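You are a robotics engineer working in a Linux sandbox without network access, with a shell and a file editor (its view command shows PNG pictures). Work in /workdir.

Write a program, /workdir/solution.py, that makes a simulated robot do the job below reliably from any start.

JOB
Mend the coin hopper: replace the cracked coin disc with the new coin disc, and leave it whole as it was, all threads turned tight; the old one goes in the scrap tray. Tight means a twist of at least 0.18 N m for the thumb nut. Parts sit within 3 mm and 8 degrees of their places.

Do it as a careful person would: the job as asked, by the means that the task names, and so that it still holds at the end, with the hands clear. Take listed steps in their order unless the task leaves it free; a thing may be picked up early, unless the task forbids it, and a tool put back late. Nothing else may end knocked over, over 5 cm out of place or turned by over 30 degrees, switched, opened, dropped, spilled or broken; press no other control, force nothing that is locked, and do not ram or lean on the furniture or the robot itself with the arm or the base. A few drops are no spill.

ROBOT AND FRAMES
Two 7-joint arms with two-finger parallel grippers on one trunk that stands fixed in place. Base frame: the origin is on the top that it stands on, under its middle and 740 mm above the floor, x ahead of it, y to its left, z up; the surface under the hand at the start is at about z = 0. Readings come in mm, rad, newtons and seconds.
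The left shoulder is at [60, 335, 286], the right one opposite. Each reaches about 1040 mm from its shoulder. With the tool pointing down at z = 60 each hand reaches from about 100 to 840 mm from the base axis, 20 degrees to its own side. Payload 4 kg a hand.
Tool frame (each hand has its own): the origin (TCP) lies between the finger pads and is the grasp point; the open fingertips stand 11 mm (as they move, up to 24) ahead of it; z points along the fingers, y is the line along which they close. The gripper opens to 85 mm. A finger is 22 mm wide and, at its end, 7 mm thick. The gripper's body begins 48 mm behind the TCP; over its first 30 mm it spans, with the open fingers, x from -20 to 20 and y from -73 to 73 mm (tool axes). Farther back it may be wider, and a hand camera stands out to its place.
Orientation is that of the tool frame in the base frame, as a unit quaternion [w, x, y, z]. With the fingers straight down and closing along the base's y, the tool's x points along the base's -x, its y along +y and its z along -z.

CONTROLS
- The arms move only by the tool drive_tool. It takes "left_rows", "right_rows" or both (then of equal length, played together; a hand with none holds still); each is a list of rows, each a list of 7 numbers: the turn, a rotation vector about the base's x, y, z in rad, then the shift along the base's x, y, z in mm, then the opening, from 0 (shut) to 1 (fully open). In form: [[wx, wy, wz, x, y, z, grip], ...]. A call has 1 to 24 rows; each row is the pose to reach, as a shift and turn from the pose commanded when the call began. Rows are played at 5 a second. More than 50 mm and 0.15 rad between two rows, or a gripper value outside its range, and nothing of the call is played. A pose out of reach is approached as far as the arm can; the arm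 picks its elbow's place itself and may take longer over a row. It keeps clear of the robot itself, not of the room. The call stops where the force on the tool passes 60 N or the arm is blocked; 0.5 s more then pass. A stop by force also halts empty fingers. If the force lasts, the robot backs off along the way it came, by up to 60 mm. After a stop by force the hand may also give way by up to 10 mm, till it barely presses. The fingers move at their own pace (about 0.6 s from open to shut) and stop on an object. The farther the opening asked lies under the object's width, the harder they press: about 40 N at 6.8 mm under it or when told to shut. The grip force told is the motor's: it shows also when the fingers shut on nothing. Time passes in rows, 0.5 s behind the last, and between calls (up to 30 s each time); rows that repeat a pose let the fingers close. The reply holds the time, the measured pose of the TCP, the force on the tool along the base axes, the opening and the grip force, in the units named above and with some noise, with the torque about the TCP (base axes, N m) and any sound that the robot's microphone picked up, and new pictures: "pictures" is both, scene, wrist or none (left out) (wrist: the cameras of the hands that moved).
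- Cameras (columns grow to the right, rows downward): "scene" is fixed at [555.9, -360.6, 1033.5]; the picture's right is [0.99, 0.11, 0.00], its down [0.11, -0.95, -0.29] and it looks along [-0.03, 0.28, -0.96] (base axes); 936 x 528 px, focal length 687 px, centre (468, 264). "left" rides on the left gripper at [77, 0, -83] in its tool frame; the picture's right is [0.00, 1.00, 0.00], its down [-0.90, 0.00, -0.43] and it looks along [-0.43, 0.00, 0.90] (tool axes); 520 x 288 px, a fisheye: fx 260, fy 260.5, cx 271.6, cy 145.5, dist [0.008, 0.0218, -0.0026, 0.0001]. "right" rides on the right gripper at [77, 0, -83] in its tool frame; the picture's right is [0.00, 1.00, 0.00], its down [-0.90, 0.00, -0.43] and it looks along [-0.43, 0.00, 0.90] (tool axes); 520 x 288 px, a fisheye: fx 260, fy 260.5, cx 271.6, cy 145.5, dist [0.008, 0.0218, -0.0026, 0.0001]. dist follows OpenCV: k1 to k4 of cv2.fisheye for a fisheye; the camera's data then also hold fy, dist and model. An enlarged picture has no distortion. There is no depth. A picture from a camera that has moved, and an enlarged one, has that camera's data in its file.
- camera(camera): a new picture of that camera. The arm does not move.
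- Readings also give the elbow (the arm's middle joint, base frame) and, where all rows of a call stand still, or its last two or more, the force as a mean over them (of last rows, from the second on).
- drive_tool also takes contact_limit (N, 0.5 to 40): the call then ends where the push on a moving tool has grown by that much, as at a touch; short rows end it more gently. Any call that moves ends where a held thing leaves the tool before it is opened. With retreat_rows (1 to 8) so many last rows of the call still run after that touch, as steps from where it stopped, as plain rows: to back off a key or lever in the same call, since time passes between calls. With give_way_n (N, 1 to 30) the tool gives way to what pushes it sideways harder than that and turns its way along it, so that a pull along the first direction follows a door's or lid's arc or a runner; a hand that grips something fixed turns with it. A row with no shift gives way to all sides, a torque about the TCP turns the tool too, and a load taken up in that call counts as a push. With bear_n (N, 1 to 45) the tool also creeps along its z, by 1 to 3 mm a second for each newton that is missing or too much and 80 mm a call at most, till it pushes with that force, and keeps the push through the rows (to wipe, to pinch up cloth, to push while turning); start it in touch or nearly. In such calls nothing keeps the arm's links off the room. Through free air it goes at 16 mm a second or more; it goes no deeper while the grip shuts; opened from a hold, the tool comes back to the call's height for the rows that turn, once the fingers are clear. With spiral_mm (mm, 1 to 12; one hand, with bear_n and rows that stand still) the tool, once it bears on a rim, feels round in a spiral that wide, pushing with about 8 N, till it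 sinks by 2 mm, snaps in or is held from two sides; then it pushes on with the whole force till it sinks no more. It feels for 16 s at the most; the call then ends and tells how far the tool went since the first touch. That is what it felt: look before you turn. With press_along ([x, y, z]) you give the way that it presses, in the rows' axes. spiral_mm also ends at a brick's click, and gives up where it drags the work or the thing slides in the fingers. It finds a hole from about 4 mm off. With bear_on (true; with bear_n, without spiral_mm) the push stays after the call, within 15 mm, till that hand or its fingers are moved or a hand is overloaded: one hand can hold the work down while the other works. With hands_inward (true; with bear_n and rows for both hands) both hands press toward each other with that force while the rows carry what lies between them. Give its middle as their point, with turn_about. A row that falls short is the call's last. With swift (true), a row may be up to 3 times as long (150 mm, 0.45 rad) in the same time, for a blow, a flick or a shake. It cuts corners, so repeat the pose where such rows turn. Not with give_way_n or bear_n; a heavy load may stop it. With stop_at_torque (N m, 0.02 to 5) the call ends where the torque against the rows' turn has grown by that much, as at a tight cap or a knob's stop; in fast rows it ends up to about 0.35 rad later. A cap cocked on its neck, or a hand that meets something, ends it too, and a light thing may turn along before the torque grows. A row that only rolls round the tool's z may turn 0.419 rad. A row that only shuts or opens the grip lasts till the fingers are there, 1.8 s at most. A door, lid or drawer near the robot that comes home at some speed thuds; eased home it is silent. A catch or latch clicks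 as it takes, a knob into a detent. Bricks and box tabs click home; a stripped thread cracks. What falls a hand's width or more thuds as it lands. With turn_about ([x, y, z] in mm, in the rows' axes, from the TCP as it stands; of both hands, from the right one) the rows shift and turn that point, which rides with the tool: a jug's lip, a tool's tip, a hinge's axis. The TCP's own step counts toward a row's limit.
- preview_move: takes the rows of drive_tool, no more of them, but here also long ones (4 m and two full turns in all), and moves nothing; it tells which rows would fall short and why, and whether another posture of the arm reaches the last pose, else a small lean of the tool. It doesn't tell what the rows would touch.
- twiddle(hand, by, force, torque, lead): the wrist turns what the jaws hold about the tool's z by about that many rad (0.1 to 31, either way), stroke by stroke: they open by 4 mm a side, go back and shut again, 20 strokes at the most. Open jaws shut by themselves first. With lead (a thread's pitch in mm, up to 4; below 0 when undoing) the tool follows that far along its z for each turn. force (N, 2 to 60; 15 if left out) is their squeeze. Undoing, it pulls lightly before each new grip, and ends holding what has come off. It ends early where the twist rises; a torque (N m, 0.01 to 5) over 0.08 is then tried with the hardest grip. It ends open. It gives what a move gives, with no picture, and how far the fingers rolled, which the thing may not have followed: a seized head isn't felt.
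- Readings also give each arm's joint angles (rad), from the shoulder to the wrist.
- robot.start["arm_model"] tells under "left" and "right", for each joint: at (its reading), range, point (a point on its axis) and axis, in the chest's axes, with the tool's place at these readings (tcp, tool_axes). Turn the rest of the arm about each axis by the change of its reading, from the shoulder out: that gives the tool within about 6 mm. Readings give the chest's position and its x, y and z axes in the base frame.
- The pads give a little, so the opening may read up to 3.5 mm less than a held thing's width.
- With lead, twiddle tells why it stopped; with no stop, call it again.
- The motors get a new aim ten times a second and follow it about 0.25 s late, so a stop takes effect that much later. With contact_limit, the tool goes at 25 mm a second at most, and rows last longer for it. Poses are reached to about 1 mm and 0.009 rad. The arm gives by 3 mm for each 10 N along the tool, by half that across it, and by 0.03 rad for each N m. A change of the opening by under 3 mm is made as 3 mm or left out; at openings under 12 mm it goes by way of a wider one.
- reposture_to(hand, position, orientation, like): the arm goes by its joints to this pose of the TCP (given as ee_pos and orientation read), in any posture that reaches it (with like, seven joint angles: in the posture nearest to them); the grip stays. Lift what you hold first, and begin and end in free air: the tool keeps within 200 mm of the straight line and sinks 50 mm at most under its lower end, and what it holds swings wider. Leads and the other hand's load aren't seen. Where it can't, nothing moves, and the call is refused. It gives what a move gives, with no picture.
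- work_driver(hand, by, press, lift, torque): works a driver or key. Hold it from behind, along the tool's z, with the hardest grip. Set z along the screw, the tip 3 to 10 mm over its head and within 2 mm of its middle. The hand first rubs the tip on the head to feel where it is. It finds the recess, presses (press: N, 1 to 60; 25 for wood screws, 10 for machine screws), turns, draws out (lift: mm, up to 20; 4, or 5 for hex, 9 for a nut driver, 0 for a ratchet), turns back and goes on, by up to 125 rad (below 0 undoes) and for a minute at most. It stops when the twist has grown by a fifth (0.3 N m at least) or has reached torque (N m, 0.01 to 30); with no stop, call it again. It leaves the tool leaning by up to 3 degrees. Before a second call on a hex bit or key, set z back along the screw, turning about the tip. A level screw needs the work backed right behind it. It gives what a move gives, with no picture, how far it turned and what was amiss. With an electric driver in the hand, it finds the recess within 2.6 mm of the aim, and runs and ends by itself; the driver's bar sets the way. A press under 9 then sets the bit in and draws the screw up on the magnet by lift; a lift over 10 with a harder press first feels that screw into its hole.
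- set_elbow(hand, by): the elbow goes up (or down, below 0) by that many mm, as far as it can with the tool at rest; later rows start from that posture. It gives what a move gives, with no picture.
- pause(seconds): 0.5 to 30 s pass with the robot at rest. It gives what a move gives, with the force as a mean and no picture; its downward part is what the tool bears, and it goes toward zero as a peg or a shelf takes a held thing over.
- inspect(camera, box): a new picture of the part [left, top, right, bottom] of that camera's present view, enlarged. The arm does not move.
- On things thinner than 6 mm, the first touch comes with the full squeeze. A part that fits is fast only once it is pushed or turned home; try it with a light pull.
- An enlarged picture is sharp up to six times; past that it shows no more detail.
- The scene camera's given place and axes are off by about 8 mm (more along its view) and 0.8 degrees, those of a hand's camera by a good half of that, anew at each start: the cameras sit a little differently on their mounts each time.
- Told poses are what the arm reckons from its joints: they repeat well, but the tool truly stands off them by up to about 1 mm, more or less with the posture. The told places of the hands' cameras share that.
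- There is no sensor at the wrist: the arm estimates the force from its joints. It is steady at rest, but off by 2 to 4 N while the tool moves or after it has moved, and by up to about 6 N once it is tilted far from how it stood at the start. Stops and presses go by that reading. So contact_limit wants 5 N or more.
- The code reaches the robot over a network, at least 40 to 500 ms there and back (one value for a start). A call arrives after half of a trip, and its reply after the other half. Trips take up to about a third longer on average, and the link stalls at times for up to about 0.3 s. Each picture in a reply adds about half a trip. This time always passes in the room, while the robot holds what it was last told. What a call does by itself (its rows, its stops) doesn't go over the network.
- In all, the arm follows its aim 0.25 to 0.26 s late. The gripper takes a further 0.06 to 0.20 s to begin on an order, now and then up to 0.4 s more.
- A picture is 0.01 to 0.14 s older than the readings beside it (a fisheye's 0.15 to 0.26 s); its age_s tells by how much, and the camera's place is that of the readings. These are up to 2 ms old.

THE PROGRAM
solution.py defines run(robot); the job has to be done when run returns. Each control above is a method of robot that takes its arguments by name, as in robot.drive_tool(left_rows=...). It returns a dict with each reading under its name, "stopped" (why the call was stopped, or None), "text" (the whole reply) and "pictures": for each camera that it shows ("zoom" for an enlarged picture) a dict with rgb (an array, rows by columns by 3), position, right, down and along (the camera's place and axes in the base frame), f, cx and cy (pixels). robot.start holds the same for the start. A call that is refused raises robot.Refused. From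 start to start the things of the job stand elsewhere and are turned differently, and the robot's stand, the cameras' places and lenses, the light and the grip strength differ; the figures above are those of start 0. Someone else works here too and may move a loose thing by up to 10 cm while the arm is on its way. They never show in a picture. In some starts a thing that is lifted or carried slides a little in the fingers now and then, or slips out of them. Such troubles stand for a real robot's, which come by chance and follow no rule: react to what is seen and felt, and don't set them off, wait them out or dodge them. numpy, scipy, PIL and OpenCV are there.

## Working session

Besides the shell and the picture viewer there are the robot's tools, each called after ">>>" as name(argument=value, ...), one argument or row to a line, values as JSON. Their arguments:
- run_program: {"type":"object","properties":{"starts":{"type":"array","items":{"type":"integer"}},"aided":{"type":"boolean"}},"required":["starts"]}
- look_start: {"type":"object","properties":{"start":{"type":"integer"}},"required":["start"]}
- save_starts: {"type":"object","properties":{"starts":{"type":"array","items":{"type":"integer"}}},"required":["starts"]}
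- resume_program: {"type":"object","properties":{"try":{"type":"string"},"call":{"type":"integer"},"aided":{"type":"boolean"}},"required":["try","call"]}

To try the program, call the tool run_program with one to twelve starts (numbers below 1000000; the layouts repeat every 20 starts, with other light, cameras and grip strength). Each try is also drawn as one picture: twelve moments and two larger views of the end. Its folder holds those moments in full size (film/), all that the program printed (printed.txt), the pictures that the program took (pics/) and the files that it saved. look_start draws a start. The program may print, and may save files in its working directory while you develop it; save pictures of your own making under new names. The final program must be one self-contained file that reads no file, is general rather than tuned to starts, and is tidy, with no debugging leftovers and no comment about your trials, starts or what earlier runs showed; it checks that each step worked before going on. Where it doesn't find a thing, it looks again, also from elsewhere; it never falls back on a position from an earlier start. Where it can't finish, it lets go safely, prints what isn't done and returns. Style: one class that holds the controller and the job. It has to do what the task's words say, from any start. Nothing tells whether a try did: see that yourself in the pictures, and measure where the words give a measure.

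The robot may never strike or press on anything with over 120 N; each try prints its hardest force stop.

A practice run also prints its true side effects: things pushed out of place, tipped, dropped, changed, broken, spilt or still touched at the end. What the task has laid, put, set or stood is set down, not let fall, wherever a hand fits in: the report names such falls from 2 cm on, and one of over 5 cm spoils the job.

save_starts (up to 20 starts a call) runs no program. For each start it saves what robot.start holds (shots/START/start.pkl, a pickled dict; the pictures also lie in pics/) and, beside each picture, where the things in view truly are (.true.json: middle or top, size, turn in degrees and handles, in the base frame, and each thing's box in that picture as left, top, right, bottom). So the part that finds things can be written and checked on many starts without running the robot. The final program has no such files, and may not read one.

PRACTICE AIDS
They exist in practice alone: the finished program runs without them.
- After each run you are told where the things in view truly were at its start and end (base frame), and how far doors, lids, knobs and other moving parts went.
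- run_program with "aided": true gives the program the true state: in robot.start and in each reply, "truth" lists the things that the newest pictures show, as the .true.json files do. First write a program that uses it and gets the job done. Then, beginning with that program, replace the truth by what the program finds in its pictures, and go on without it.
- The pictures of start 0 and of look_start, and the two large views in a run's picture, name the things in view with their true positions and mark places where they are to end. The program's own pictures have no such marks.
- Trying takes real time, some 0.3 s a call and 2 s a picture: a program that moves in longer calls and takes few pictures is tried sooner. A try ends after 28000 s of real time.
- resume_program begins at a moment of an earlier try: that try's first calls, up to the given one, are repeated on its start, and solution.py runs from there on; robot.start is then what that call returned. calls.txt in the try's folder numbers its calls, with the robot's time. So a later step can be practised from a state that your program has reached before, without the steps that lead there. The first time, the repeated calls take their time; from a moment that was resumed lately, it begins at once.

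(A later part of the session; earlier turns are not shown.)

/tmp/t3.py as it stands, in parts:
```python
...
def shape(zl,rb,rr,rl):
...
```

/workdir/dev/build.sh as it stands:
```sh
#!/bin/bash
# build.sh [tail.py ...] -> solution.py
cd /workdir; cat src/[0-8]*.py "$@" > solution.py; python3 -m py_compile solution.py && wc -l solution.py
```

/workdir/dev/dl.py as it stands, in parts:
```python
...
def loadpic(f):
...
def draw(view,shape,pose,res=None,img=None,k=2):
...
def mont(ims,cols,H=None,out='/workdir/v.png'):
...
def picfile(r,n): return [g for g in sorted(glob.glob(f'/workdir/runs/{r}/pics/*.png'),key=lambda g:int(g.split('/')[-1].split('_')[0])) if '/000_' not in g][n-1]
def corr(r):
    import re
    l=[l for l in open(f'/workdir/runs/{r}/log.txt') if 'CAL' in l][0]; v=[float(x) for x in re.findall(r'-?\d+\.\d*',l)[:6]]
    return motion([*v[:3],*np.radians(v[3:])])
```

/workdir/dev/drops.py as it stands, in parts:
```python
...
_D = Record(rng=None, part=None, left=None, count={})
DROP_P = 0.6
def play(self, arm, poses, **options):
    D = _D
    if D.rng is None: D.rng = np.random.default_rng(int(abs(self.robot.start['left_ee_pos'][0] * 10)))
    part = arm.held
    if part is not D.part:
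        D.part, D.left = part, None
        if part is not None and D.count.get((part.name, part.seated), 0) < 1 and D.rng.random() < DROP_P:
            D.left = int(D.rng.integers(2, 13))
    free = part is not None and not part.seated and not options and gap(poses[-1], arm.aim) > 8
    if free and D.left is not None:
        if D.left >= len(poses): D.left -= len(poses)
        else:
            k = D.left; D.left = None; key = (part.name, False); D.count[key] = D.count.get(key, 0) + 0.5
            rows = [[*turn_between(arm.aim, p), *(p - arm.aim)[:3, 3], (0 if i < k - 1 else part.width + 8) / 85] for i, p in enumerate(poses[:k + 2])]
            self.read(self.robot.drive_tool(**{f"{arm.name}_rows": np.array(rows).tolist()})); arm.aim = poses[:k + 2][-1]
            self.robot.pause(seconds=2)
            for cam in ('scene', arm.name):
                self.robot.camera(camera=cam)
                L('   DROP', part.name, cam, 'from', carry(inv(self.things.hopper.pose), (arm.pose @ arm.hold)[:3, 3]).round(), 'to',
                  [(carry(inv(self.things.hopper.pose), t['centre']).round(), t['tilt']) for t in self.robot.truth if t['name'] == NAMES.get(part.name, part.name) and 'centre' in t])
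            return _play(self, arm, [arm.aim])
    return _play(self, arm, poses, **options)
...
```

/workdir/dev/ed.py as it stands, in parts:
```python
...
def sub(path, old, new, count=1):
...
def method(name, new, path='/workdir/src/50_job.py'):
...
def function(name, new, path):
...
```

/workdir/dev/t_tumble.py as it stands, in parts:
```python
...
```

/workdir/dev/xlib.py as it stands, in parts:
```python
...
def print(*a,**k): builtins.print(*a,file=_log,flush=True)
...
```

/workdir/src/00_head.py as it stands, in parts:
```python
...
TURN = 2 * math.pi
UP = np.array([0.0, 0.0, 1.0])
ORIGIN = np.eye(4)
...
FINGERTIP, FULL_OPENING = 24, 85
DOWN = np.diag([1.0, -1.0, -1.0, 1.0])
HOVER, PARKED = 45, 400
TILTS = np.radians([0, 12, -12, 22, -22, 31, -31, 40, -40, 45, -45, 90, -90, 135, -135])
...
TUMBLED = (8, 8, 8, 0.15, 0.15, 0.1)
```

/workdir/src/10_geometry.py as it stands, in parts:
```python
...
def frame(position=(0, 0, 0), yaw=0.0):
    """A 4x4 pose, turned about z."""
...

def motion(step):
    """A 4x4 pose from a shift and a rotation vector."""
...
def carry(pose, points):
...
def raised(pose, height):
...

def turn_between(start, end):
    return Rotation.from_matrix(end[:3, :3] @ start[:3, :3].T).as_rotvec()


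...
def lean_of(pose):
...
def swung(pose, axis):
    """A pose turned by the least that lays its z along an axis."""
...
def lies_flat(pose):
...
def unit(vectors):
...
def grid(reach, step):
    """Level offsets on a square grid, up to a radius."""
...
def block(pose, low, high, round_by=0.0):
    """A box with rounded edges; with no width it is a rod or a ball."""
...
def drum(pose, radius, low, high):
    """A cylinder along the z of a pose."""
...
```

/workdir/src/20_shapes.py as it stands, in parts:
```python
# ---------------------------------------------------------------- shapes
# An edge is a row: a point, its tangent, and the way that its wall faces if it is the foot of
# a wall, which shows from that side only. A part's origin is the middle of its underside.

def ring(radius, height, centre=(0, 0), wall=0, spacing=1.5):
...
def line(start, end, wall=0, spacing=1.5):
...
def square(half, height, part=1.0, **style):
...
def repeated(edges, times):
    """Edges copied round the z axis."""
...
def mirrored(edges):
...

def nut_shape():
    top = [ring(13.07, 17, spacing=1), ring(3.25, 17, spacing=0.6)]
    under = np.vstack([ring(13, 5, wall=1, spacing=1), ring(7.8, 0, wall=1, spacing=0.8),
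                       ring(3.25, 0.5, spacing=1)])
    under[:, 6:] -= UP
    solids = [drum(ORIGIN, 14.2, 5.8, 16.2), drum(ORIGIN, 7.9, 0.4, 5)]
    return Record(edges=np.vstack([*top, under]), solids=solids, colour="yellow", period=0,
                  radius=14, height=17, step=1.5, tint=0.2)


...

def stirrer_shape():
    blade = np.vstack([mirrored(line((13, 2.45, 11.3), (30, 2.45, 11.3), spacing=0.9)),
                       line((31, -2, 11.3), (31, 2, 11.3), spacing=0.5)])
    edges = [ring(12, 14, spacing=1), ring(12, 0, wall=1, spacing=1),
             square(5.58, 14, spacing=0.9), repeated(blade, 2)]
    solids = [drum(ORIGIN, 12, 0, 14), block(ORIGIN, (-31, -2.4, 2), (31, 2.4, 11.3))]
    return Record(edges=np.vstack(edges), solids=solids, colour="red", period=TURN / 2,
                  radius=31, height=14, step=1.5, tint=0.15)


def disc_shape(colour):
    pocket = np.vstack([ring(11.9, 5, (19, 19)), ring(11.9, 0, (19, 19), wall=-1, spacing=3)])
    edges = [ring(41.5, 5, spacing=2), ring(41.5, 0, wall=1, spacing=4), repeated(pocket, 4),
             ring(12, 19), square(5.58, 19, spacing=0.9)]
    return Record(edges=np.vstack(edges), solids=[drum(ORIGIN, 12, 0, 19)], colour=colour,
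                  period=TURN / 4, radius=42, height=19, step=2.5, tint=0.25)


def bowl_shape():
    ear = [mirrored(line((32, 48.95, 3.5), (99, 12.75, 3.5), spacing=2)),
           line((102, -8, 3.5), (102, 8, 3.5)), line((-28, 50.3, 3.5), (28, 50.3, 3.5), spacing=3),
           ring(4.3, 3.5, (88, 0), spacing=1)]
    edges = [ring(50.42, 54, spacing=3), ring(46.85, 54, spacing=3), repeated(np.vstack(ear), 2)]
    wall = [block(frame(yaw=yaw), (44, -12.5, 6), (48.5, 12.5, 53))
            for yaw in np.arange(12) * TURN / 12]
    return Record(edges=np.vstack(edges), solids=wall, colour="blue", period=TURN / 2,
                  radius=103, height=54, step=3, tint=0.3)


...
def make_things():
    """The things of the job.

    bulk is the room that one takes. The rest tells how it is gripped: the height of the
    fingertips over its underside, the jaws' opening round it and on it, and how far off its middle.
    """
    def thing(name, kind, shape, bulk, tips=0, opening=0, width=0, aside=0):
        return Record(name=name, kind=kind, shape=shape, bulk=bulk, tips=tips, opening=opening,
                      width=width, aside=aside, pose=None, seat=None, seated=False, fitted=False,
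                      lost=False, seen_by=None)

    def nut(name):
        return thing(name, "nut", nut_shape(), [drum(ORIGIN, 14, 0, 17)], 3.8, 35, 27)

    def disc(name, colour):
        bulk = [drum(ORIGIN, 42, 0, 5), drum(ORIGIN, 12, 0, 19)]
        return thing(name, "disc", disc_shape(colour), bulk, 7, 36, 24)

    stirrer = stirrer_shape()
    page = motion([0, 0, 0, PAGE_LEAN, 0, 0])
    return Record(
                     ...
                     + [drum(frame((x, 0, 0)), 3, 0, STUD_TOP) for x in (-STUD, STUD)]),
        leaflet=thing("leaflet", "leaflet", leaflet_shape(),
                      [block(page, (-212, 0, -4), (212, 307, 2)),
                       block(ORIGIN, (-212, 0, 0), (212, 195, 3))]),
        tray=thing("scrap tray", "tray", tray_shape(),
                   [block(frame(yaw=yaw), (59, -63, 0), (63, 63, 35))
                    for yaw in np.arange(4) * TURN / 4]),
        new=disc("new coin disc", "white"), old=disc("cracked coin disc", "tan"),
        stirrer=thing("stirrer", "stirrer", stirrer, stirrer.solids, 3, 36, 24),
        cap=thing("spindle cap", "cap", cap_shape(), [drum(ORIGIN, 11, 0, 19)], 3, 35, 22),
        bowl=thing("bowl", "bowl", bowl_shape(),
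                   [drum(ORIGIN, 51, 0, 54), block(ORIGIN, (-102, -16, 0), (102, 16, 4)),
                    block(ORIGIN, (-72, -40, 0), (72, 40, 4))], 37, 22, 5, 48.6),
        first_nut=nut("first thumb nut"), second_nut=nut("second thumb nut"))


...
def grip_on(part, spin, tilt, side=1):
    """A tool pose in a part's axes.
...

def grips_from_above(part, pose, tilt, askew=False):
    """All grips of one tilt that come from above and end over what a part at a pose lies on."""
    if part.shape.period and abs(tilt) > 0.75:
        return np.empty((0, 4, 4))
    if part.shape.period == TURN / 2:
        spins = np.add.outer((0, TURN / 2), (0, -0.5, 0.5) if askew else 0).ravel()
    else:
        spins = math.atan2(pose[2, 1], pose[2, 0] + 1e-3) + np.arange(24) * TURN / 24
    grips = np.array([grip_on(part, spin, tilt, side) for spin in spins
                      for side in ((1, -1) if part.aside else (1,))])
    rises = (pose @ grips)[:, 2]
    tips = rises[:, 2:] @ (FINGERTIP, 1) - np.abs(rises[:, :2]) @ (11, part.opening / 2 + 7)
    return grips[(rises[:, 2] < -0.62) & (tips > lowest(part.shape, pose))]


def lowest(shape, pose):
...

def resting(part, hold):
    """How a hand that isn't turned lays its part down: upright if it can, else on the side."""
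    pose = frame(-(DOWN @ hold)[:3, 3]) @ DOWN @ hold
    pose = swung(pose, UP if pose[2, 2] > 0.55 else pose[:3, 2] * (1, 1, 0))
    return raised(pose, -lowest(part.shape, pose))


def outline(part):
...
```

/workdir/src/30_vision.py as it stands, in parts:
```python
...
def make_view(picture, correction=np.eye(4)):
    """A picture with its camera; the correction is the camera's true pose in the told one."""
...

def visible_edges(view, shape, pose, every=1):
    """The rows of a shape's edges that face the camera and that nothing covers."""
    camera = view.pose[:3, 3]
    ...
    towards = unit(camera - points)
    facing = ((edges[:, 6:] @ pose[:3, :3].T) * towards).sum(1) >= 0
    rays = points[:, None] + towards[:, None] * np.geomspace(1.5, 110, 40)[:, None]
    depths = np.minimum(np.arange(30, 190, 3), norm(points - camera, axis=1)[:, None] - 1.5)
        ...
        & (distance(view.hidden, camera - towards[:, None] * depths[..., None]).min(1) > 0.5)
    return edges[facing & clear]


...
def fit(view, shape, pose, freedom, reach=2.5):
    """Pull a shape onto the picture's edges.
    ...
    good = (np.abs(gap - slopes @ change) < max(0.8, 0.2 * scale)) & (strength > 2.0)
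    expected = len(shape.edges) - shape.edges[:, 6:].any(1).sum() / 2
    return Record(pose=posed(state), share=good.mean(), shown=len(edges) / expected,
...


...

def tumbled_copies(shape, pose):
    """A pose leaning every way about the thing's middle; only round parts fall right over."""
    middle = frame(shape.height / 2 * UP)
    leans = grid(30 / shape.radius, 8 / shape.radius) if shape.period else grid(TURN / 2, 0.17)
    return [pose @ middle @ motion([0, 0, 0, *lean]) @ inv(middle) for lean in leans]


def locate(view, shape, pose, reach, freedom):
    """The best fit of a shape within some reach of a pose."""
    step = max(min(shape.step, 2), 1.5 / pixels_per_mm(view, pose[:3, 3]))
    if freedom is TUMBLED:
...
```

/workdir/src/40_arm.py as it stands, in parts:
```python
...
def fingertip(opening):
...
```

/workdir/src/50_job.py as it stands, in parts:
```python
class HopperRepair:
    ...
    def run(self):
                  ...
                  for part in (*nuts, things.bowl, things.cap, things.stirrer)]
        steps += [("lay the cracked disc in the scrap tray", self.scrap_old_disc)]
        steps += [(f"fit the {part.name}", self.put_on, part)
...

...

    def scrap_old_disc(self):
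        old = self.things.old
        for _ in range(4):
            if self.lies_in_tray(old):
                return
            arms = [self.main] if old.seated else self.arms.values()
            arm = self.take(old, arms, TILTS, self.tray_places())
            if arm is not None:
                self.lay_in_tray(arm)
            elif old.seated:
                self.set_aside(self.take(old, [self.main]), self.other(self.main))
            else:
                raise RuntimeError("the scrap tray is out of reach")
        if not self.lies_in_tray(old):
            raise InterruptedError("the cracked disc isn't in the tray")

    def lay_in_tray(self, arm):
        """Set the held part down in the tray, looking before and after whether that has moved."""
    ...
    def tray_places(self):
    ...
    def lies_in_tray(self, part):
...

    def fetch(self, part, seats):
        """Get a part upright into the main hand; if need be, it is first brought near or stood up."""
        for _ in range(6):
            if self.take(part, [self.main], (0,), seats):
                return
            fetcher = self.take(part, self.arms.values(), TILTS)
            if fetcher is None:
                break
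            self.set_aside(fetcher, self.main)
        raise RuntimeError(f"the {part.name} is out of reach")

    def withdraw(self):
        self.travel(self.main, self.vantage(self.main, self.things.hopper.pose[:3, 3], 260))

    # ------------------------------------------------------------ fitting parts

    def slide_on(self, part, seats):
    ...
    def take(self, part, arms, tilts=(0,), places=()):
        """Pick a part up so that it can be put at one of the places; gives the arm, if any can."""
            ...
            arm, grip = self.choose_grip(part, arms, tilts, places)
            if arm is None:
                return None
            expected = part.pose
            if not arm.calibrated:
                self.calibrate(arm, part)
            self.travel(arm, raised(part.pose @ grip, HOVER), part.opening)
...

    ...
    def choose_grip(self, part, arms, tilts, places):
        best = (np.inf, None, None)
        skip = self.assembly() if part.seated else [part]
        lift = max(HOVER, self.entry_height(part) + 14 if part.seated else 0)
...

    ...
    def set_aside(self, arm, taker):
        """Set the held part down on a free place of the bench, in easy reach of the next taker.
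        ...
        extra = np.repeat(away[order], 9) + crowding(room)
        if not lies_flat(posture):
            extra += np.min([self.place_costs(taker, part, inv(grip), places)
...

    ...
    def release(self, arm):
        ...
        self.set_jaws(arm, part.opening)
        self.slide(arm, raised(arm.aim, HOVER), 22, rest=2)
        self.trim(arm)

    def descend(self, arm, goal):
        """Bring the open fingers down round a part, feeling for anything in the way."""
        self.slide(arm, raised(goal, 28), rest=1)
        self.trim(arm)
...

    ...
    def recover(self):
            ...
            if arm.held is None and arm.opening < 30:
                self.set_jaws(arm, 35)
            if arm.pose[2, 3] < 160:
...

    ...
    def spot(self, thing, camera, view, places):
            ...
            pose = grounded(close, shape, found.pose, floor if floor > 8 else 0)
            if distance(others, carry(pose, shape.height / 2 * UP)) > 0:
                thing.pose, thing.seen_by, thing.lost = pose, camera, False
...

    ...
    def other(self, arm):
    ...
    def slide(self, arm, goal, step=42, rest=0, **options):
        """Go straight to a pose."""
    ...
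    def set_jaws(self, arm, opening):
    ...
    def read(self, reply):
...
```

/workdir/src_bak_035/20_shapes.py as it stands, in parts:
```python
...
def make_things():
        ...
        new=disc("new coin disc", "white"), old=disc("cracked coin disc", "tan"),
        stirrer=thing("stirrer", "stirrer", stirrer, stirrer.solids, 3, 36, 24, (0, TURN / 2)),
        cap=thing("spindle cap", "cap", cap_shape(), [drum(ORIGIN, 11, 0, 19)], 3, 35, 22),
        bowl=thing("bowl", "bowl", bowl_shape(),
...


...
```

```bash
cd /workdir; cp -r src src_bak_038; cat > /tmp/e.py <<'EOF'
exec(open('/workdir/dev/ed.py').read())
sub(S, '''# An edge is a row: a point, its tangent, and the way that its wall faces if it is the foot of
# a wall, which shows from that side only. A part's origin is the middle of its underside.
''', '''# An edge is a row: a point, its tangent, the way that its wall faces (x and y), and whether its
# level face looks up or down (z). It shows where one of the two does; if it has neither, always.
# A part's origin is the middle of its underside.
''')
function('ring', '''def ring(radius, height, centre=(0, 0), wall=0, face=0, spacing=1.5):
    angles = np.linspace(0, TURN, max(24, int(TURN * radius / spacing)), endpoint=False)
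    out = np.column_stack([np.cos(angles), np.sin(angles), 0 * angles])
    return np.hstack([out * radius + [*centre, height], np.cross(UP, out),
                      out * wall + UP * (face or -abs(wall))])
''', S)
function('line', '''def line(start, end, wall=0, face=0, spacing=1.5):
    along = np.subtract(end, start)
    count = max(3, int(norm(along) / spacing))
    points = start + along * (np.arange(count)[:, None] + 1) / (count + 1)
    rest = np.r_[unit(along), np.cross(unit(along), UP) * wall + UP * (face or -abs(wall))]
    return np.hstack([points, np.tile(rest, (count, 1))])
''', S)
function('nut_shape', '''def nut_shape():
    edges = [ring(13.07, 17, spacing=1), ring(3.25, 17, spacing=0.6), ring(13, 5, wall=1, spacing=1),
             ring(7.8, 0, wall=1, spacing=0.8), ring(3.25, 0.5, face=-1)]
    solids = [drum(ORIGIN, 14.2, 5.8, 16.2), drum(ORIGIN, 7.9, 0.4, 5)]
    return Record(edges=np.vstack(edges), solids=solids, colour="yellow", period=0,
                  radius=14, height=17, step=1.5, tint=0.2)
''', S)
function('stirrer_shape', '''def stirrer_shape():
    flank = [line((13, 2.45, 11.3), (30, 2.45, 11.3), spacing=0.9),
             line((30, 2.45, 2), (13, 2.45, 2), wall=1, spacing=0.9),
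             line((31, 2.45, 2), (31, 2.45, 11.3), spacing=1.5)]
    blade = np.vstack([mirrored(np.vstack(flank)), line((31, -2, 11.3), (31, 2, 11.3), spacing=0.5)])
    edges = [ring(12, 14, spacing=1), ring(12, 0, wall=1, spacing=1),
             square(5.58, 14, face=1, spacing=0.9), repeated(blade, 2)]
    solids = [drum(ORIGIN, 12, 0, 14), block(ORIGIN, (-31, -2.4, 2), (31, 2.4, 11.3))]
    return Record(edges=np.vstack(edges), solids=solids, colour="red", period=TURN / 2,
                  radius=31, height=14, step=1.5, tint=0.15, postures=(0, TURN / 4, -TURN / 4))
''', S)
function('disc_shape', '''def disc_shape(colour):
    edges = [ring(12, 19, face=1)]
    for face, plate, hub in ((1, 5, 19), (-1, 0, 0)):
        edges += [ring(41.5, plate, wall=1, face=face, spacing=2),
                  repeated(ring(11.9, plate, (19, 19), wall=-1, face=face), 4),
                  square(5.58, hub, face=face, spacing=0.9)]
    return Record(edges=np.vstack(edges), solids=[drum(ORIGIN, 12, 0, 19)], colour=colour,
                  period=TURN / 4, radius=42, height=19, step=2.5, tint=0.25, postures=(0, TURN / 2))
''', S)
sub(S, '''radius=103, height=54, step=3, tint=0.3)''', '''radius=103, height=54, step=3, tint=0.3, postures=(0,))''')
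function('tumbled_copies', '''def tumbled_copies(shape, pose):
    """A pose leaning about the thing's middle: any way if it is round, else near how it can rest."""
    middle = frame(shape.height / 2 * UP)
    level = frame((pose @ middle)[:3, 3], math.atan2(pose[1, 0], pose[0, 0]))
    postures, leans = (0,), grid(TURN / 2, 0.17)
    if shape.period:
        postures, leans = shape.postures, grid(30 / shape.radius, 8 / shape.radius)
    return [level @ motion([0, 0, 0, roll, 0, 0]) @ motion([0, 0, 0, *lean]) @ inv(middle)
            for roll in postures for lean in leans]
''', V)
sub(V, '''def visible_edges(''', '''def facing(edges, towards):
    """Which edges show from a direction in their own axes."""
    turned = edges[:, 6:] * towards
    return (turned[:, :2].sum(1) > 0) | (turned[:, 2] >= 0)


def visible_edges(''')
sub(V, '''    facing = ((edges[:, 6:] @ pose[:3, :3].T) * towards).sum(1) >= 0
''', '')
sub(V, '''edges[facing & clear]''', '''edges[facing(edges, towards @ pose[:3, :3]) & clear]''')
sub(V, '''len(shape.edges) - shape.edges[:, 6:].any(1).sum() / 2''', '''facing(shape.edges, (0.2, 0.3, 1)).sum()''')
EOF
python3 /tmp/e.py; grep -h "CAL" runs/038_start75/log.txt | head -1; cat > /tmp/t.py <<'EOF'
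exec(open('/workdir/dev/dl.py').read())
ims=[]
for r,n,sh,p,y in [('038_start75',50,stirrer_shape(),(582,250,0),7),('038_start75',52,stirrer_shape(),(582,250,0),7),('038_start0',123,disc_shape('tan'),(583,74,10),31),('038_start55',74,disc_shape('tan'),(339,19,5),-117),('038_start56',74,disc_shape('tan'),(583,36,0),30),('038_start67',40,disc_shape('tan'),(233,-288,0),7)]:
    v=make_view(loadpic(picfile(r,n)),corr(r) if n!=52 else ORIGIN); t=time.time()
    f=locate(v,sh,frame(p,math.radians(y)),14,TUMBLED)
    print(r,n,f'{f.share:.2f}/{f.shown:.2f}',carry(f.pose,(0,0,sh.height/2)),round(math.degrees(lean_of(f.pose))),f'{time.time()-t:.1f}s')
    ims.append(draw(v,sh,f.pose,f,k=1 if v.rgb.shape[0]>400 else 2))
mont(ims,3,420)
EOF
python3 /tmp/t.py
```

```text
   CAL [ 3.2 -3.   5.1] [0.4 0.4 0.2] [339.9 154.5   0. ] err [ 0.9 -1.5  0. ] yaw -0.2 tilt 0
038_start75 50 0.66/0.82 [583.23 248.65   6.46] 91 8.0s
038_start75 52 0.61/0.91 [576.71 242.2    4.47] 90 8.3s
038_start0 123 0.73/0.86 [583.01  73.54  20.82] 143 3.3s
038_start55 74 0.84/0.99 [338.78  19.15  16.14] 150 3.2s
038_start56 74 0.78/0.85 [582.07  36.11   8.95] 180 3.0s
038_start67 40 0.88/0.89 [ 232.73 -287.62    9.52] 180 2.8s
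```

View /workdir/v.png

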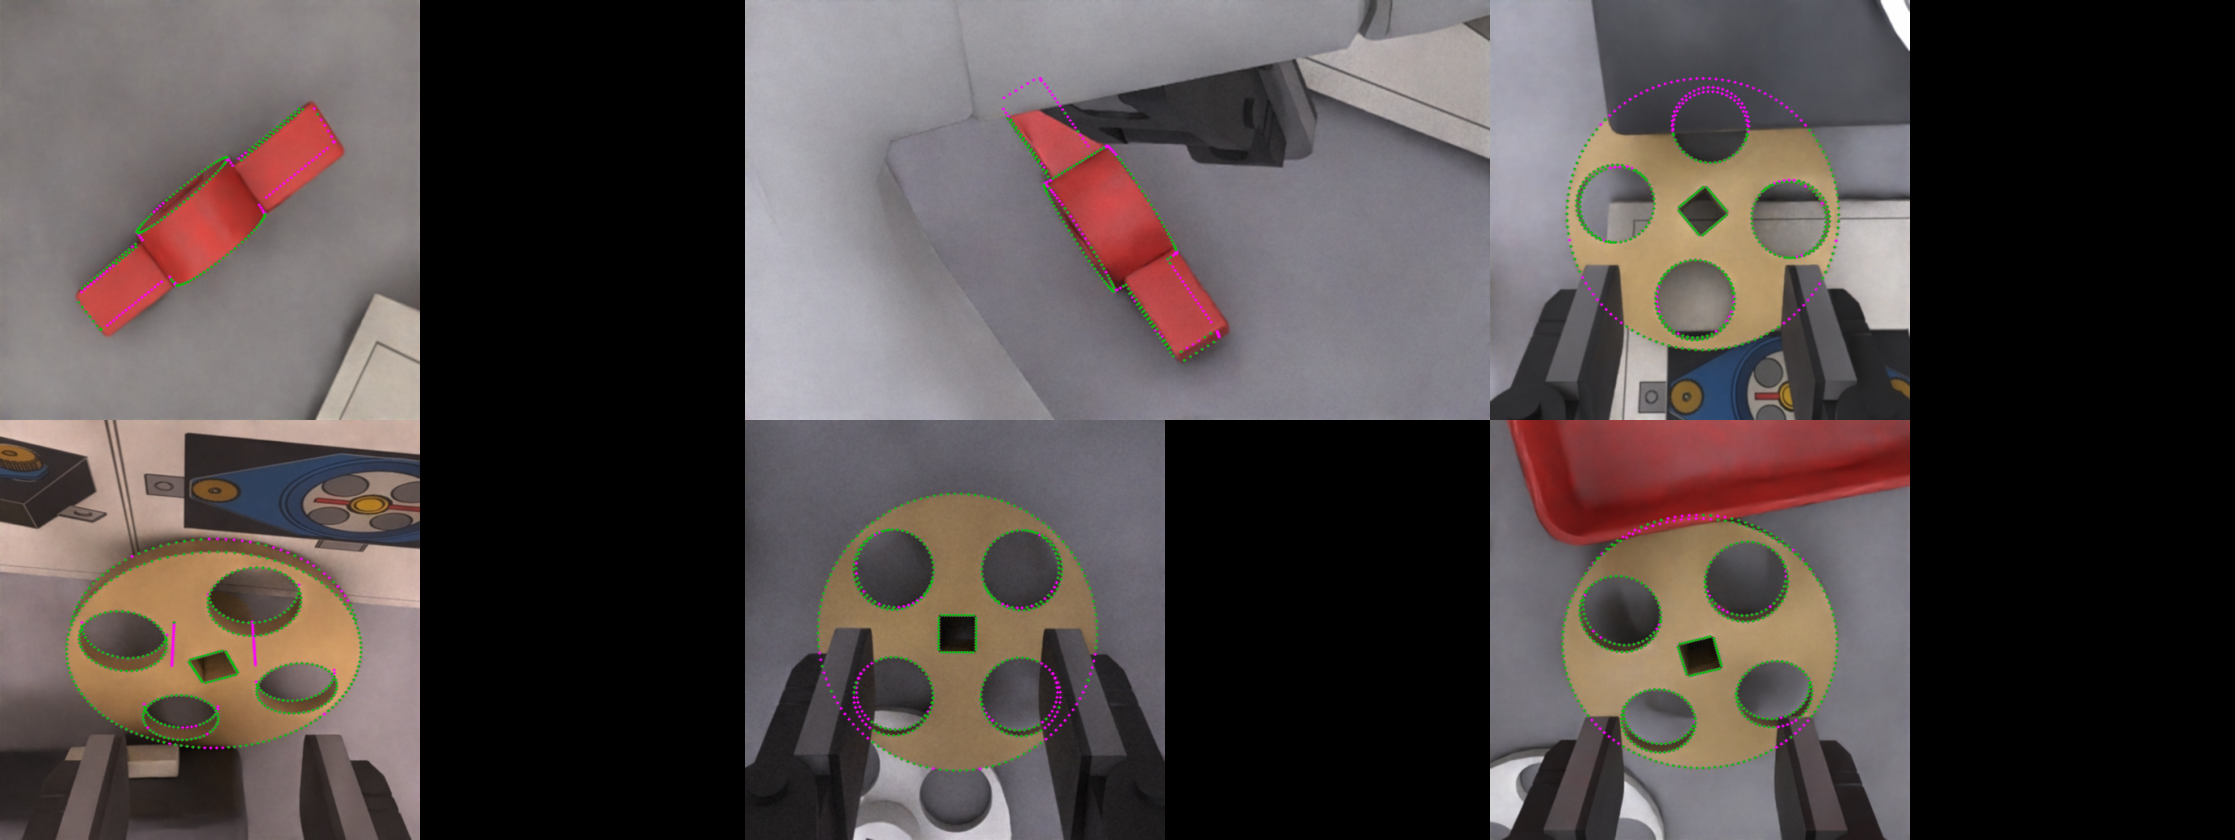

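```bash
cd /workdir; cat > /tmp/t2.py <<'EOF'
exec(open('/workdir/dev/dl.py').read())
def shp(lo,hi,end):
    flank = [line((13, 2.45, hi), (30, 2.45, hi), spacing=0.9), line((30, 2.45, lo), (13, 2.45, lo), wall=1, spacing=0.9), line((end, 2.45, lo), (end, 2.45, hi), spacing=1.5)]
    blade = np.vstack([mirrored(np.vstack(flank)), line((31, -2, hi), (31, 2, hi), spacing=0.5)])
    edges = [ring(12, 14, spacing=1), ring(12, 0, wall=1, spacing=1), square(5.58, 14, face=1, spacing=0.9), repeated(blade, 2)]
    s=stirrer_shape(); s.edges=np.vstack(edges); s.solids=[drum(ORIGIN, 12, 0, 14), block(ORIGIN, (-31, -2.4, lo), (31, 2.4, hi))]; return s
ims=[]
for n in (50,52):
  v=make_view(loadpic(picfile('038_start75',n)),corr('038_start75') if n!=52 else ORIGIN)
  f0=locate(v,stirrer_shape(),frame((582,250,3),math.radians(7)),14,TUMBLED)
  m=frame((0,0,7)); best=None
  for flip in (0,1):
    P=f0.pose@m@motion([0,0,0,math.pi*flip,0,0])@inv(m); o=[]
    for lo,hi in ((0,11.3),(0.3,11.3),(0.6,11.3),(0.3,11.7),(0,12),(1.3,12.7),(1,13)):
        sh=shp(lo,hi,31); f=max((fit(v,sh,P@frame((0,0,d)),TUMBLED,2) for d in (-1,0,1)),key=lambda f:f.share); o.append(f'{lo},{hi}:{f.share:.2f} z{carry(f.pose,(0,0,7))[2]:.0f}')
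        if not best or f.share>best[0].share: best=(f,sh)
    print(n,flip,*o)
  ims.append(draw(v,best[1],best[0].pose,best[0],k=1))
mont(ims,2,420)
EOF
python3 /tmp/t2.py
```

```text
50 0 0,11.3:0.53 z7 0.3,11.3:0.51 z7 0.6,11.3:0.45 z7 0.3,11.7:0.48 z7 0,12:0.51 z12 1.3,12.7:0.52 z8 1,13:0.64 z8
50 1 0,11.3:0.55 z10 0.3,11.3:0.56 z10 0.6,11.3:0.56 z10 0.3,11.7:0.70 z11 0,12:0.72 z9 1.3,12.7:0.48 z7 1,13:0.65 z7
52 0 0,11.3:0.46 z8 0.3,11.3:0.44 z7 0.6,11.3:0.46 z7 0.3,11.7:0.44 z7 0,12:0.45 z7 1.3,12.7:0.52 z11 1,13:0.58 z11
52 1 0,11.3:0.56 z8 0.3,11.3:0.57 z10 0.6,11.3:0.58 z10 0.3,11.7:0.64 z7 0,12:0.72 z3 1.3,12.7:0.56 z9 1,13:0.55 z10
```

```bash
cd /workdir; cat > /tmp/t3.py <<'EOF'
exec(open('/workdir/dev/dl.py').read())
import re,itertools
def shp(lo,hi,end,w):
    flank = [line((13, w, hi), (end-1, w, hi), spacing=0.9), line((end-1, w, lo), (13, w, lo), wall=1, spacing=0.9), line((end, w, lo), (end, w, hi), spacing=1.5)]
    blade = np.vstack([mirrored(np.vstack(flank)), line((end, -2, hi), (end, 2, hi), spacing=0.5)])
    edges = [ring(12, 14, spacing=1), ring(12, 0, wall=1, spacing=1), square(5.58, 14, face=1, spacing=0.9), square(5.58, 0, face=-1, spacing=0.9), repeated(blade, 2)]
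    s=stirrer_shape(); s.edges=np.vstack(edges); s.solids=[drum(ORIGIN, 12, 0, 14), block(ORIGIN, (-end, -w, lo), (end, w, hi))]; return s
C=[]
m=frame((0,0,7))
for n in (50,52):
  v=make_view(loadpic(picfile('038_start75',n)),corr('038_start75') if n!=52 else ORIGIN)
  f0=locate(v,shp(0,12,31,2.45),frame((582,250,3),math.radians(7)),14,TUMBLED); C.append((v,f0.pose))
for r in ('037_start220','037_start222','037_start237','037_start211'):
    L=open(f'/workdir/runs/{r}/log.txt').read()
    n,x,y,z,yaw=re.findall(r'pic (\d+)\n\s+SIGHT stirrer .*?\[\s*(\S+)\s+(\S+)\s+([^\]\s]+)\s*\] (\S+)',L)[1]
    C.append((make_view(loadpic(picfile(r,int(n))),corr(r)),frame((float(x),float(y),float(z)),math.radians(float(yaw)))))
for p in [(2,11.3,31,2.45),*itertools.product((0.15,),(11.5,11.9),(29.9,30.3,30.7),(2.3,2.45))]:
    sh=shp(*p); F=[fit(v,sh,P,TUMBLED,2) for v,P in C]
    print(p,' '.join(f'{f.share:.2f} z{carry(f.pose,(0,0,7))[2]:4.1f} l{math.degrees(lean_of(f.pose)):4.1f} |' for f in F))
sh=shp(.15,11.9,30.3,2.45)
mont([draw(v,sh,(f:=fit(v,sh,P,TUMBLED,2)).pose,f,k=1)[v.rgb.shape[0]//6:-v.rgb.shape[0]//6] for v,P in (C[0],C[3])],2,420)
EOF
python3 /tmp/t3.py
```

```text
(2, 11.3, 31, 2.45) 0.47 z10.1 l89.7 | 0.55 z 1.6 l90.2 | 0.88 z 5.9 l 0.6 | 0.93 z 6.2 l 0.2 | 0.93 z 5.6 l 0.3 | 0.93 z 5.5 l 0.7 |
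(0.15, 11.5, 29.9, 2.3) 0.58 z12.9 l90.4 | 0.60 z 1.7 l90.1 | 0.79 z 6.3 l 0.2 | 0.83 z 6.6 l 0.3 | 0.84 z 5.3 l 0.1 | 0.84 z 6.0 l 0.2 |
(0.15, 11.5, 29.9, 2.45) 0.56 z12.3 l90.2 | 0.56 z 5.1 l90.7 | 0.85 z 6.2 l 0.5 | 0.90 z 6.4 l 0.2 | 0.89 z 5.7 l 0.3 | 0.92 z 5.9 l 0.4 |
(0.15, 11.5, 30.3, 2.3) 0.64 z15.2 l91.3 | 0.63 z 6.0 l90.8 | 0.78 z 6.5 l 0.1 | 0.82 z 6.7 l 0.6 | 0.84 z 5.3 l 0.1 | 0.87 z 5.8 l 0.3 |
(0.15, 11.5, 30.3, 2.45) 0.65 z14.9 l91.3 | 0.65 z 6.4 l90.8 | 0.85 z 6.2 l 0.3 | 0.90 z 6.6 l 0.6 | 0.89 z 5.7 l 0.3 | 0.93 z 5.7 l 0.4 |
(0.15, 11.5, 30.7, 2.3) 0.65 z13.1 l90.8 | 0.58 z 4.9 l90.5 | 0.88 z 6.6 l 0.2 | 0.86 z 6.6 l 0.3 | 0.85 z 5.9 l 1.0 | 0.90 z 6.2 l 0.8 |
(0.15, 11.5, 30.7, 2.45) 0.66 z12.7 l90.7 | 0.60 z 3.4 l90.3 | 0.87 z 6.3 l 0.4 | 0.94 z 6.4 l 0.1 | 0.92 z 6.0 l 0.9 | 0.93 z 6.0 l 1.0 |
(0.15, 11.9, 29.9, 2.3) 0.66 z 8.7 l89.8 | 0.68 z 0.3 l89.9 | 0.79 z 6.3 l 0.2 | 0.82 z 6.8 l 0.7 | 0.84 z 5.3 l 0.1 | 0.84 z 5.9 l 0.2 |
(0.15, 11.9, 29.9, 2.45) 0.70 z 9.2 l89.9 | 0.66 z-0.1 l89.9 | 0.85 z 6.2 l 0.5 | 0.90 z 6.7 l 0.7 | 0.90 z 5.7 l 0.2 | 0.91 z 5.8 l 0.4 |
(0.15, 11.9, 30.3, 2.3) 0.64 z12.5 l90.7 | 0.68 z 2.0 l90.2 | 0.80 z 6.6 l 0.1 | 0.84 z 6.6 l 0.2 | 0.84 z 5.4 l 0.1 | 0.87 z 5.8 l 0.1 |
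(0.15, 11.9, 30.3, 2.45) 0.64 z11.1 l90.3 | 0.70 z 3.3 l90.2 | 0.86 z 6.4 l 0.4 | 0.93 z 6.4 l 0.2 | 0.89 z 5.7 l 0.2 | 0.93 z 5.7 l 0.4 |
(0.15, 11.9, 30.7, 2.3) 0.72 z13.3 l91.0 | 0.69 z 2.3 l90.2 | 0.86 z 6.3 l 0.5 | 0.86 z 6.7 l 0.2 | 0.83 z 5.5 l 0.6 | 0.90 z 6.0 l 0.2 |
(0.15, 11.9, 30.7, 2.45) 0.70 z13.2 l91.0 | 0.71 z 2.6 l90.2 | 0.85 z 6.0 l 0.5 | 0.94 z 6.4 l 0.2 | 0.91 z 5.7 l 0.4 | 0.94 z 5.8 l 0.5 |
```

View /workdir/v.png

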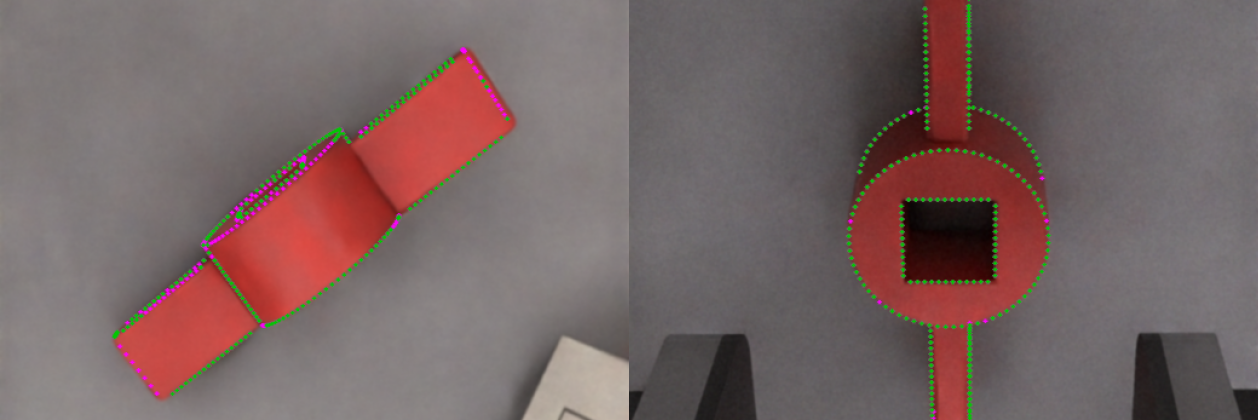

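```bash
cd /workdir; cat > /tmp/e.py <<'EOF'
exec(open('/workdir/dev/ed.py').read())
function('stirrer_shape', '''def stirrer_shape():
    flank = [line((13, 2.45, 11.7), (30, 2.45, 11.7), spacing=0.9),
             line((30, 2.45, 0.1), (13, 2.45, 0.1), wall=1, spacing=0.9),
             line((30.8, 2.45, 0), (30.8, 2.45, 11.7), spacing=2)]
    blade = np.vstack([mirrored(np.vstack(flank)), line((31, -2, 11.5), (31, 2, 11.5), spacing=0.5)])
    edges = [ring(12, 14, spacing=1), ring(12, 0, wall=1, spacing=1), repeated(blade, 2),
             square(5.58, 14, face=1, spacing=0.9), square(5.58, 0, face=-1, spacing=0.9)]
    solids = [drum(ORIGIN, 12, 0, 14), block(ORIGIN, (-31, -2.4, 0), (31, 2.4, 11.7))]
    return Record(edges=np.vstack(edges), solids=solids, colour="red", period=TURN / 2,
                  radius=31, height=14, step=1.5, tint=0.15, postures=(0, TURN / 4, -TURN / 4))
''', S)
sub(S, '''    fingertips over its underside, the jaws' opening round it and on it, and how far off its middle.
    """
    def thing(name, kind, shape, bulk, tips=0, opening=0, width=0, aside=0):
        return Record(name=name, kind=kind, shape=shape, bulk=bulk, tips=tips, opening=opening,
                      width=width, aside=aside, pose=None, seat=None, seated=False, fitted=False,
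                      lost=False, seen_by=None)
''', '''    fingertips over its underside, the jaws' opening round it and on it, and how far off its middle.
    A disc or the stirrer that has fallen over is rescued with other grips, by the rim or by the
    faces, and let go at a lean from which it tips onto its underside.
    """
    def thing(name, kind, shape, bulk, tips=0, opening=0, width=0, aside=0, rescue=None):
        return Record(name=name, kind=kind, shape=shape, bulk=bulk, tips=tips, jaws=(opening, width),
                      opening=opening, width=width, aside=aside, rescue=rescue, pose=None,
                      seat=None, seated=False, fitted=False, lost=False, seen_by=None)
''')
sub(S, '''        return thing(name, "disc", disc_shape(colour), bulk, 7, 36, 24)

    stirrer = stirrer_shape()
''', '''        by_rim = frame(2.5 * UP) @ DOWN @ motion([0, 0, 0, 0, -2.27, 0]) @ frame(-5 * UP)
        return thing(name, "disc", disc_shape(colour), bulk, 7, 36, 24,
                     rescue=Record(grips=[by_rim], jaws=(FULL_OPENING, 82), lean=1.31))

    stirrer = stirrer_shape()
    by_faces = [motion([0, 0, 7, roll, 0, 0]) @ frame(-26 * UP) for roll in stirrer.postures[1:]]
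''')
sub(S, '''stirrer, stirrer.solids, 3, 36, 24),''', '''stirrer, stirrer.solids, 3, 36, 24,
                      rescue=Record(grips=by_faces, jaws=(25, 14), lean=0.89)),''')
function('grips_from_above', '''def needs_rescue(part, pose):
    return part.rescue is not None and lean_of(pose) > 1.2


def grips_from_above(part, pose, tilt, askew=False):
    """All grips of one tilt that come from above and end over what a part at a pose lies on.

    The grips for a rescue count as the most tilted.
    """
    spins = math.atan2(pose[2, 1], pose[2, 0] + 1e-3) + np.arange(24) * TURN / 24
    if needs_rescue(part, pose):
        grips = [frame(yaw=spin) @ grip for spin in spins for grip in part.rescue.grips
                 if tilt == TILTS[-1]]
    else:
        if part.shape.period == TURN / 2:
            spins = np.add.outer((0, TURN / 2), (0, -0.5, 0.5) if askew else 0).ravel()
        grips = [grip_on(part, spin, tilt, side) for spin in spins
                 for side in ((1, -1) if part.aside else (1,))
                 if abs(tilt) < 0.75 or not part.shape.period]
    grips = np.reshape(grips, (-1, 4, 4))
    rises = (pose @ grips)[:, 2]
    tips = rises[:, 2:] @ (fingertip(part.opening), 1) - np.abs(rises[:, :2]) @ (11, part.opening / 2 + 7)
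    return grips[(rises[:, 2] < -0.62) & (tips > lowest(part.shape, pose))]
''', S)
function('resting', '''def resting(part, hold):
    """How a hand that isn't turned lays its part down: upright if it can, else on the side."""
    pose = frame(-(DOWN @ hold)[:3, 3]) @ DOWN @ hold
    lean = 0 if pose[2, 2] > 0.55 else part.rescue.lean if part.rescue else TURN / 4
    pose = swung(pose, math.cos(lean) * UP + math.sin(lean) * unit(pose[:3, 2] * (1, 1, 0)))
    return raised(pose, -lowest(part.shape, pose))
''', S)
sub(G, '''def turn_between(''', '''def backed(tool, length):
    """A tool pose drawn back along the fingers."""
    return tool @ frame(-length * UP)


def turn_between(''')
sub(J, '''        best = (np.inf, None, None)
        skip =''', '''        part.opening, part.width = (part.rescue if needs_rescue(part, part.pose) else part).jaws
        best = (np.inf, None, None)
        skip =''')
sub(J, '''        if not lies_flat(posture):''', '''        if not lies_flat(posture) and not part.rescue:''')
sub(J, '''self.slide(arm, raised(arm.aim, HOVER), 22, rest=2)''', '''self.slide(arm, raised(backed(arm.aim, 28), HOVER - 28), 22, rest=2)''')
sub(J, '''self.slide(arm, raised(goal, 28), rest=1)''', '''self.slide(arm, backed(goal, 28), rest=1)''')
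sub(J, '''                self.set_jaws(arm, 35)''', '''                self.set_jaws(arm, np.clip(arm.width + 8, 35, FULL_OPENING))''')
sub(J, '''shape.height / 2 * UP)) > 0:''', '''shape.height / 2 * UP)) > 4:''')
method('scrap_old_disc', '''    def scrap_old_disc(self):
        """Bring the cracked disc to the tray; if need be, it is first handed on or stood up."""
        old = self.things.old
        for _ in range(5):
            if self.lies_in_tray(old):
                return
            arms = [self.main] if old.seated else self.arms.values()
            arm = self.take(old, arms, TILTS, self.tray_places())
            if arm is not None:
                self.lay_in_tray(arm)
            elif old.seated:
                self.set_aside(self.take(old, arms), self.other(self.main))
            elif lies_flat(old.pose) or not self.bring_near(old):
                raise RuntimeError("the cracked disc or the scrap tray is out of reach")
        if not self.lies_in_tray(old):
            raise InterruptedError("the cracked disc isn't in the tray")
''')
method('fetch', '''    def fetch(self, part, seats):
        """Get a part upright into the main hand."""
        for _ in range(6):
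            if self.take(part, [self.main], (0,), seats):
                return
            if not self.bring_near(part):
                break
        raise RuntimeError(f"the {part.name} is out of reach")

    def bring_near(self, part):
        """Lay a part that is far off or has fallen over handier; tells whether any arm could."""
        arm = self.take(part, self.arms.values(), TILTS)
        if arm is not None:
            self.set_aside(arm, self.main)
        return arm is not None
''')
EOF
python3 /tmp/e.py; python3 /tmp/t.py; timeout 400 python3 dev/t_tumble.py | tail -13 | cut -c1-120
```

```text
038_start75 50 0.72/1.04 [582.93 248.89   8.69] 90 8.2s
038_start75 52 0.63/1.04 [577.48 242.29   3.23] 91 7.1s
038_start0 123 0.73/0.86 [583.01  73.54  20.82] 143 2.8s
038_start55 74 0.84/0.99 [338.78  19.15  16.14] 150 2.9s
038_start56 74 0.78/0.85 [582.07  36.11   8.95] 180 2.8s
038_start67 40 0.88/0.89 [ 232.73 -287.62    9.52] 180 2.9s
031_start0 19 0.93/1.19   0d  1mm | 0.94/1.20   0d  1mm | 0.94/1.20   0d  1mm 3.8s
031_start0 24 0.89/1.21   0d  1mm | 0.88/1.21   0d  1mm | 0.89/1.21   0d  1mm 4.3s
031_start0 29 0.89/1.12   1d  2mm | 0.89/1.12   1d  2mm | 0.90/1.12   1d  2mm 4.3s
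031_start0 37 0.94/1.09   1d  2mm | 0.92/1.09   1d  1mm | 0.92/1.09   1d  1mm 3.9s
031_start0 44 0.78/1.24   0d  1mm | 0.77/1.24   0d  1mm | 0.79/1.24   0d  1mm 4.1s
031_start0 54 0.86/0.62  85d 12mm | 0.86/0.62   1d  3mm | 0.87/0.62   1d  1mm 4.0s
031_start0 70 0.88/1.15   1d  2mm | 0.88/1.15   1d  2mm | 0.88/1.15   1d  2mm 3.8s
031_start3 23 0.78/0.89   1d  1mm | 0.76/0.89   1d  1mm | 0.76/0.89   1d  1mm 4.0s
036_start211 16 0.97/0.96   0d  2mm | 0.98/0.95   0d  2mm | 0.97/0.96   0d  2mm 4.8s
036_start211 108 0.86/1.20   1d  2mm | 0.83/1.20   1d  3mm | 0.84/1.20   1d  3mm 4.6s
036_start211 23 0.81/0.62   0d  4mm | 0.79/0.62   0d  3mm | 0.76/0.62   0d  4mm 4.5s
036_start211 41 0.85/0.94   1d  3mm | 0.82/0.95   1d  4mm | 0.82/0.95   1d  3mm 4.1s
35 of 36
```

```bash
cd /workdir; cat > /tmp/e.py <<'EOF'
exec(open('/workdir/dev/ed.py').read())
sub(J, '''            if arm is None:
                return None
            expected''', '''            if arm is None:
                if part.seated and not places:
                    raise RuntimeError(f"the {part.name} is out of reach")
                return None
            expected''')
EOF
python3 /tmp/e.py
sed -e 's/^DROP_P = 0.6/DROP_P = 1/' -e 's/if part is not None and D.count.get((part.name, part.seated), 0) < 1/if part is not None and part.rescue and D.count.get((part.name, False), 0) < 1 and part.width == 24/' -e 's/integers(2, 13)/integers(4, 9)/' dev/drops.py > dev/drops2.py; diff dev/drops.py dev/drops2.py | grep -c '^>'; timeout 200 python3 dev/mock.py 60 65 73 | cut -c1-150; bash dev/build.sh dev/tail.py dev/drops2.py
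```

```text
3
== 60 right [27.1, 13.4] t 656 cpu 9 reach 16 parks ['[446. 257.]']
The hopper is mended.
== 65 right [27.1, 12.9] t 669 cpu 9 reach 16 parks ['[446. 257.]'] view scrap tray 0.43
The hopper is mended.
      down right cracked coin disc [828. 148.] 40
== 73 left [21.3, 32.8] t 987 cpu 18 trunk(28,284,l,0,0.1) leaf(16,455,l,0,0.0) reach -1 parks ['[  88. -728.]', '[  88. -728.]'] roll 3.09 right call
The hopper is mended.
1912 solution.py
```

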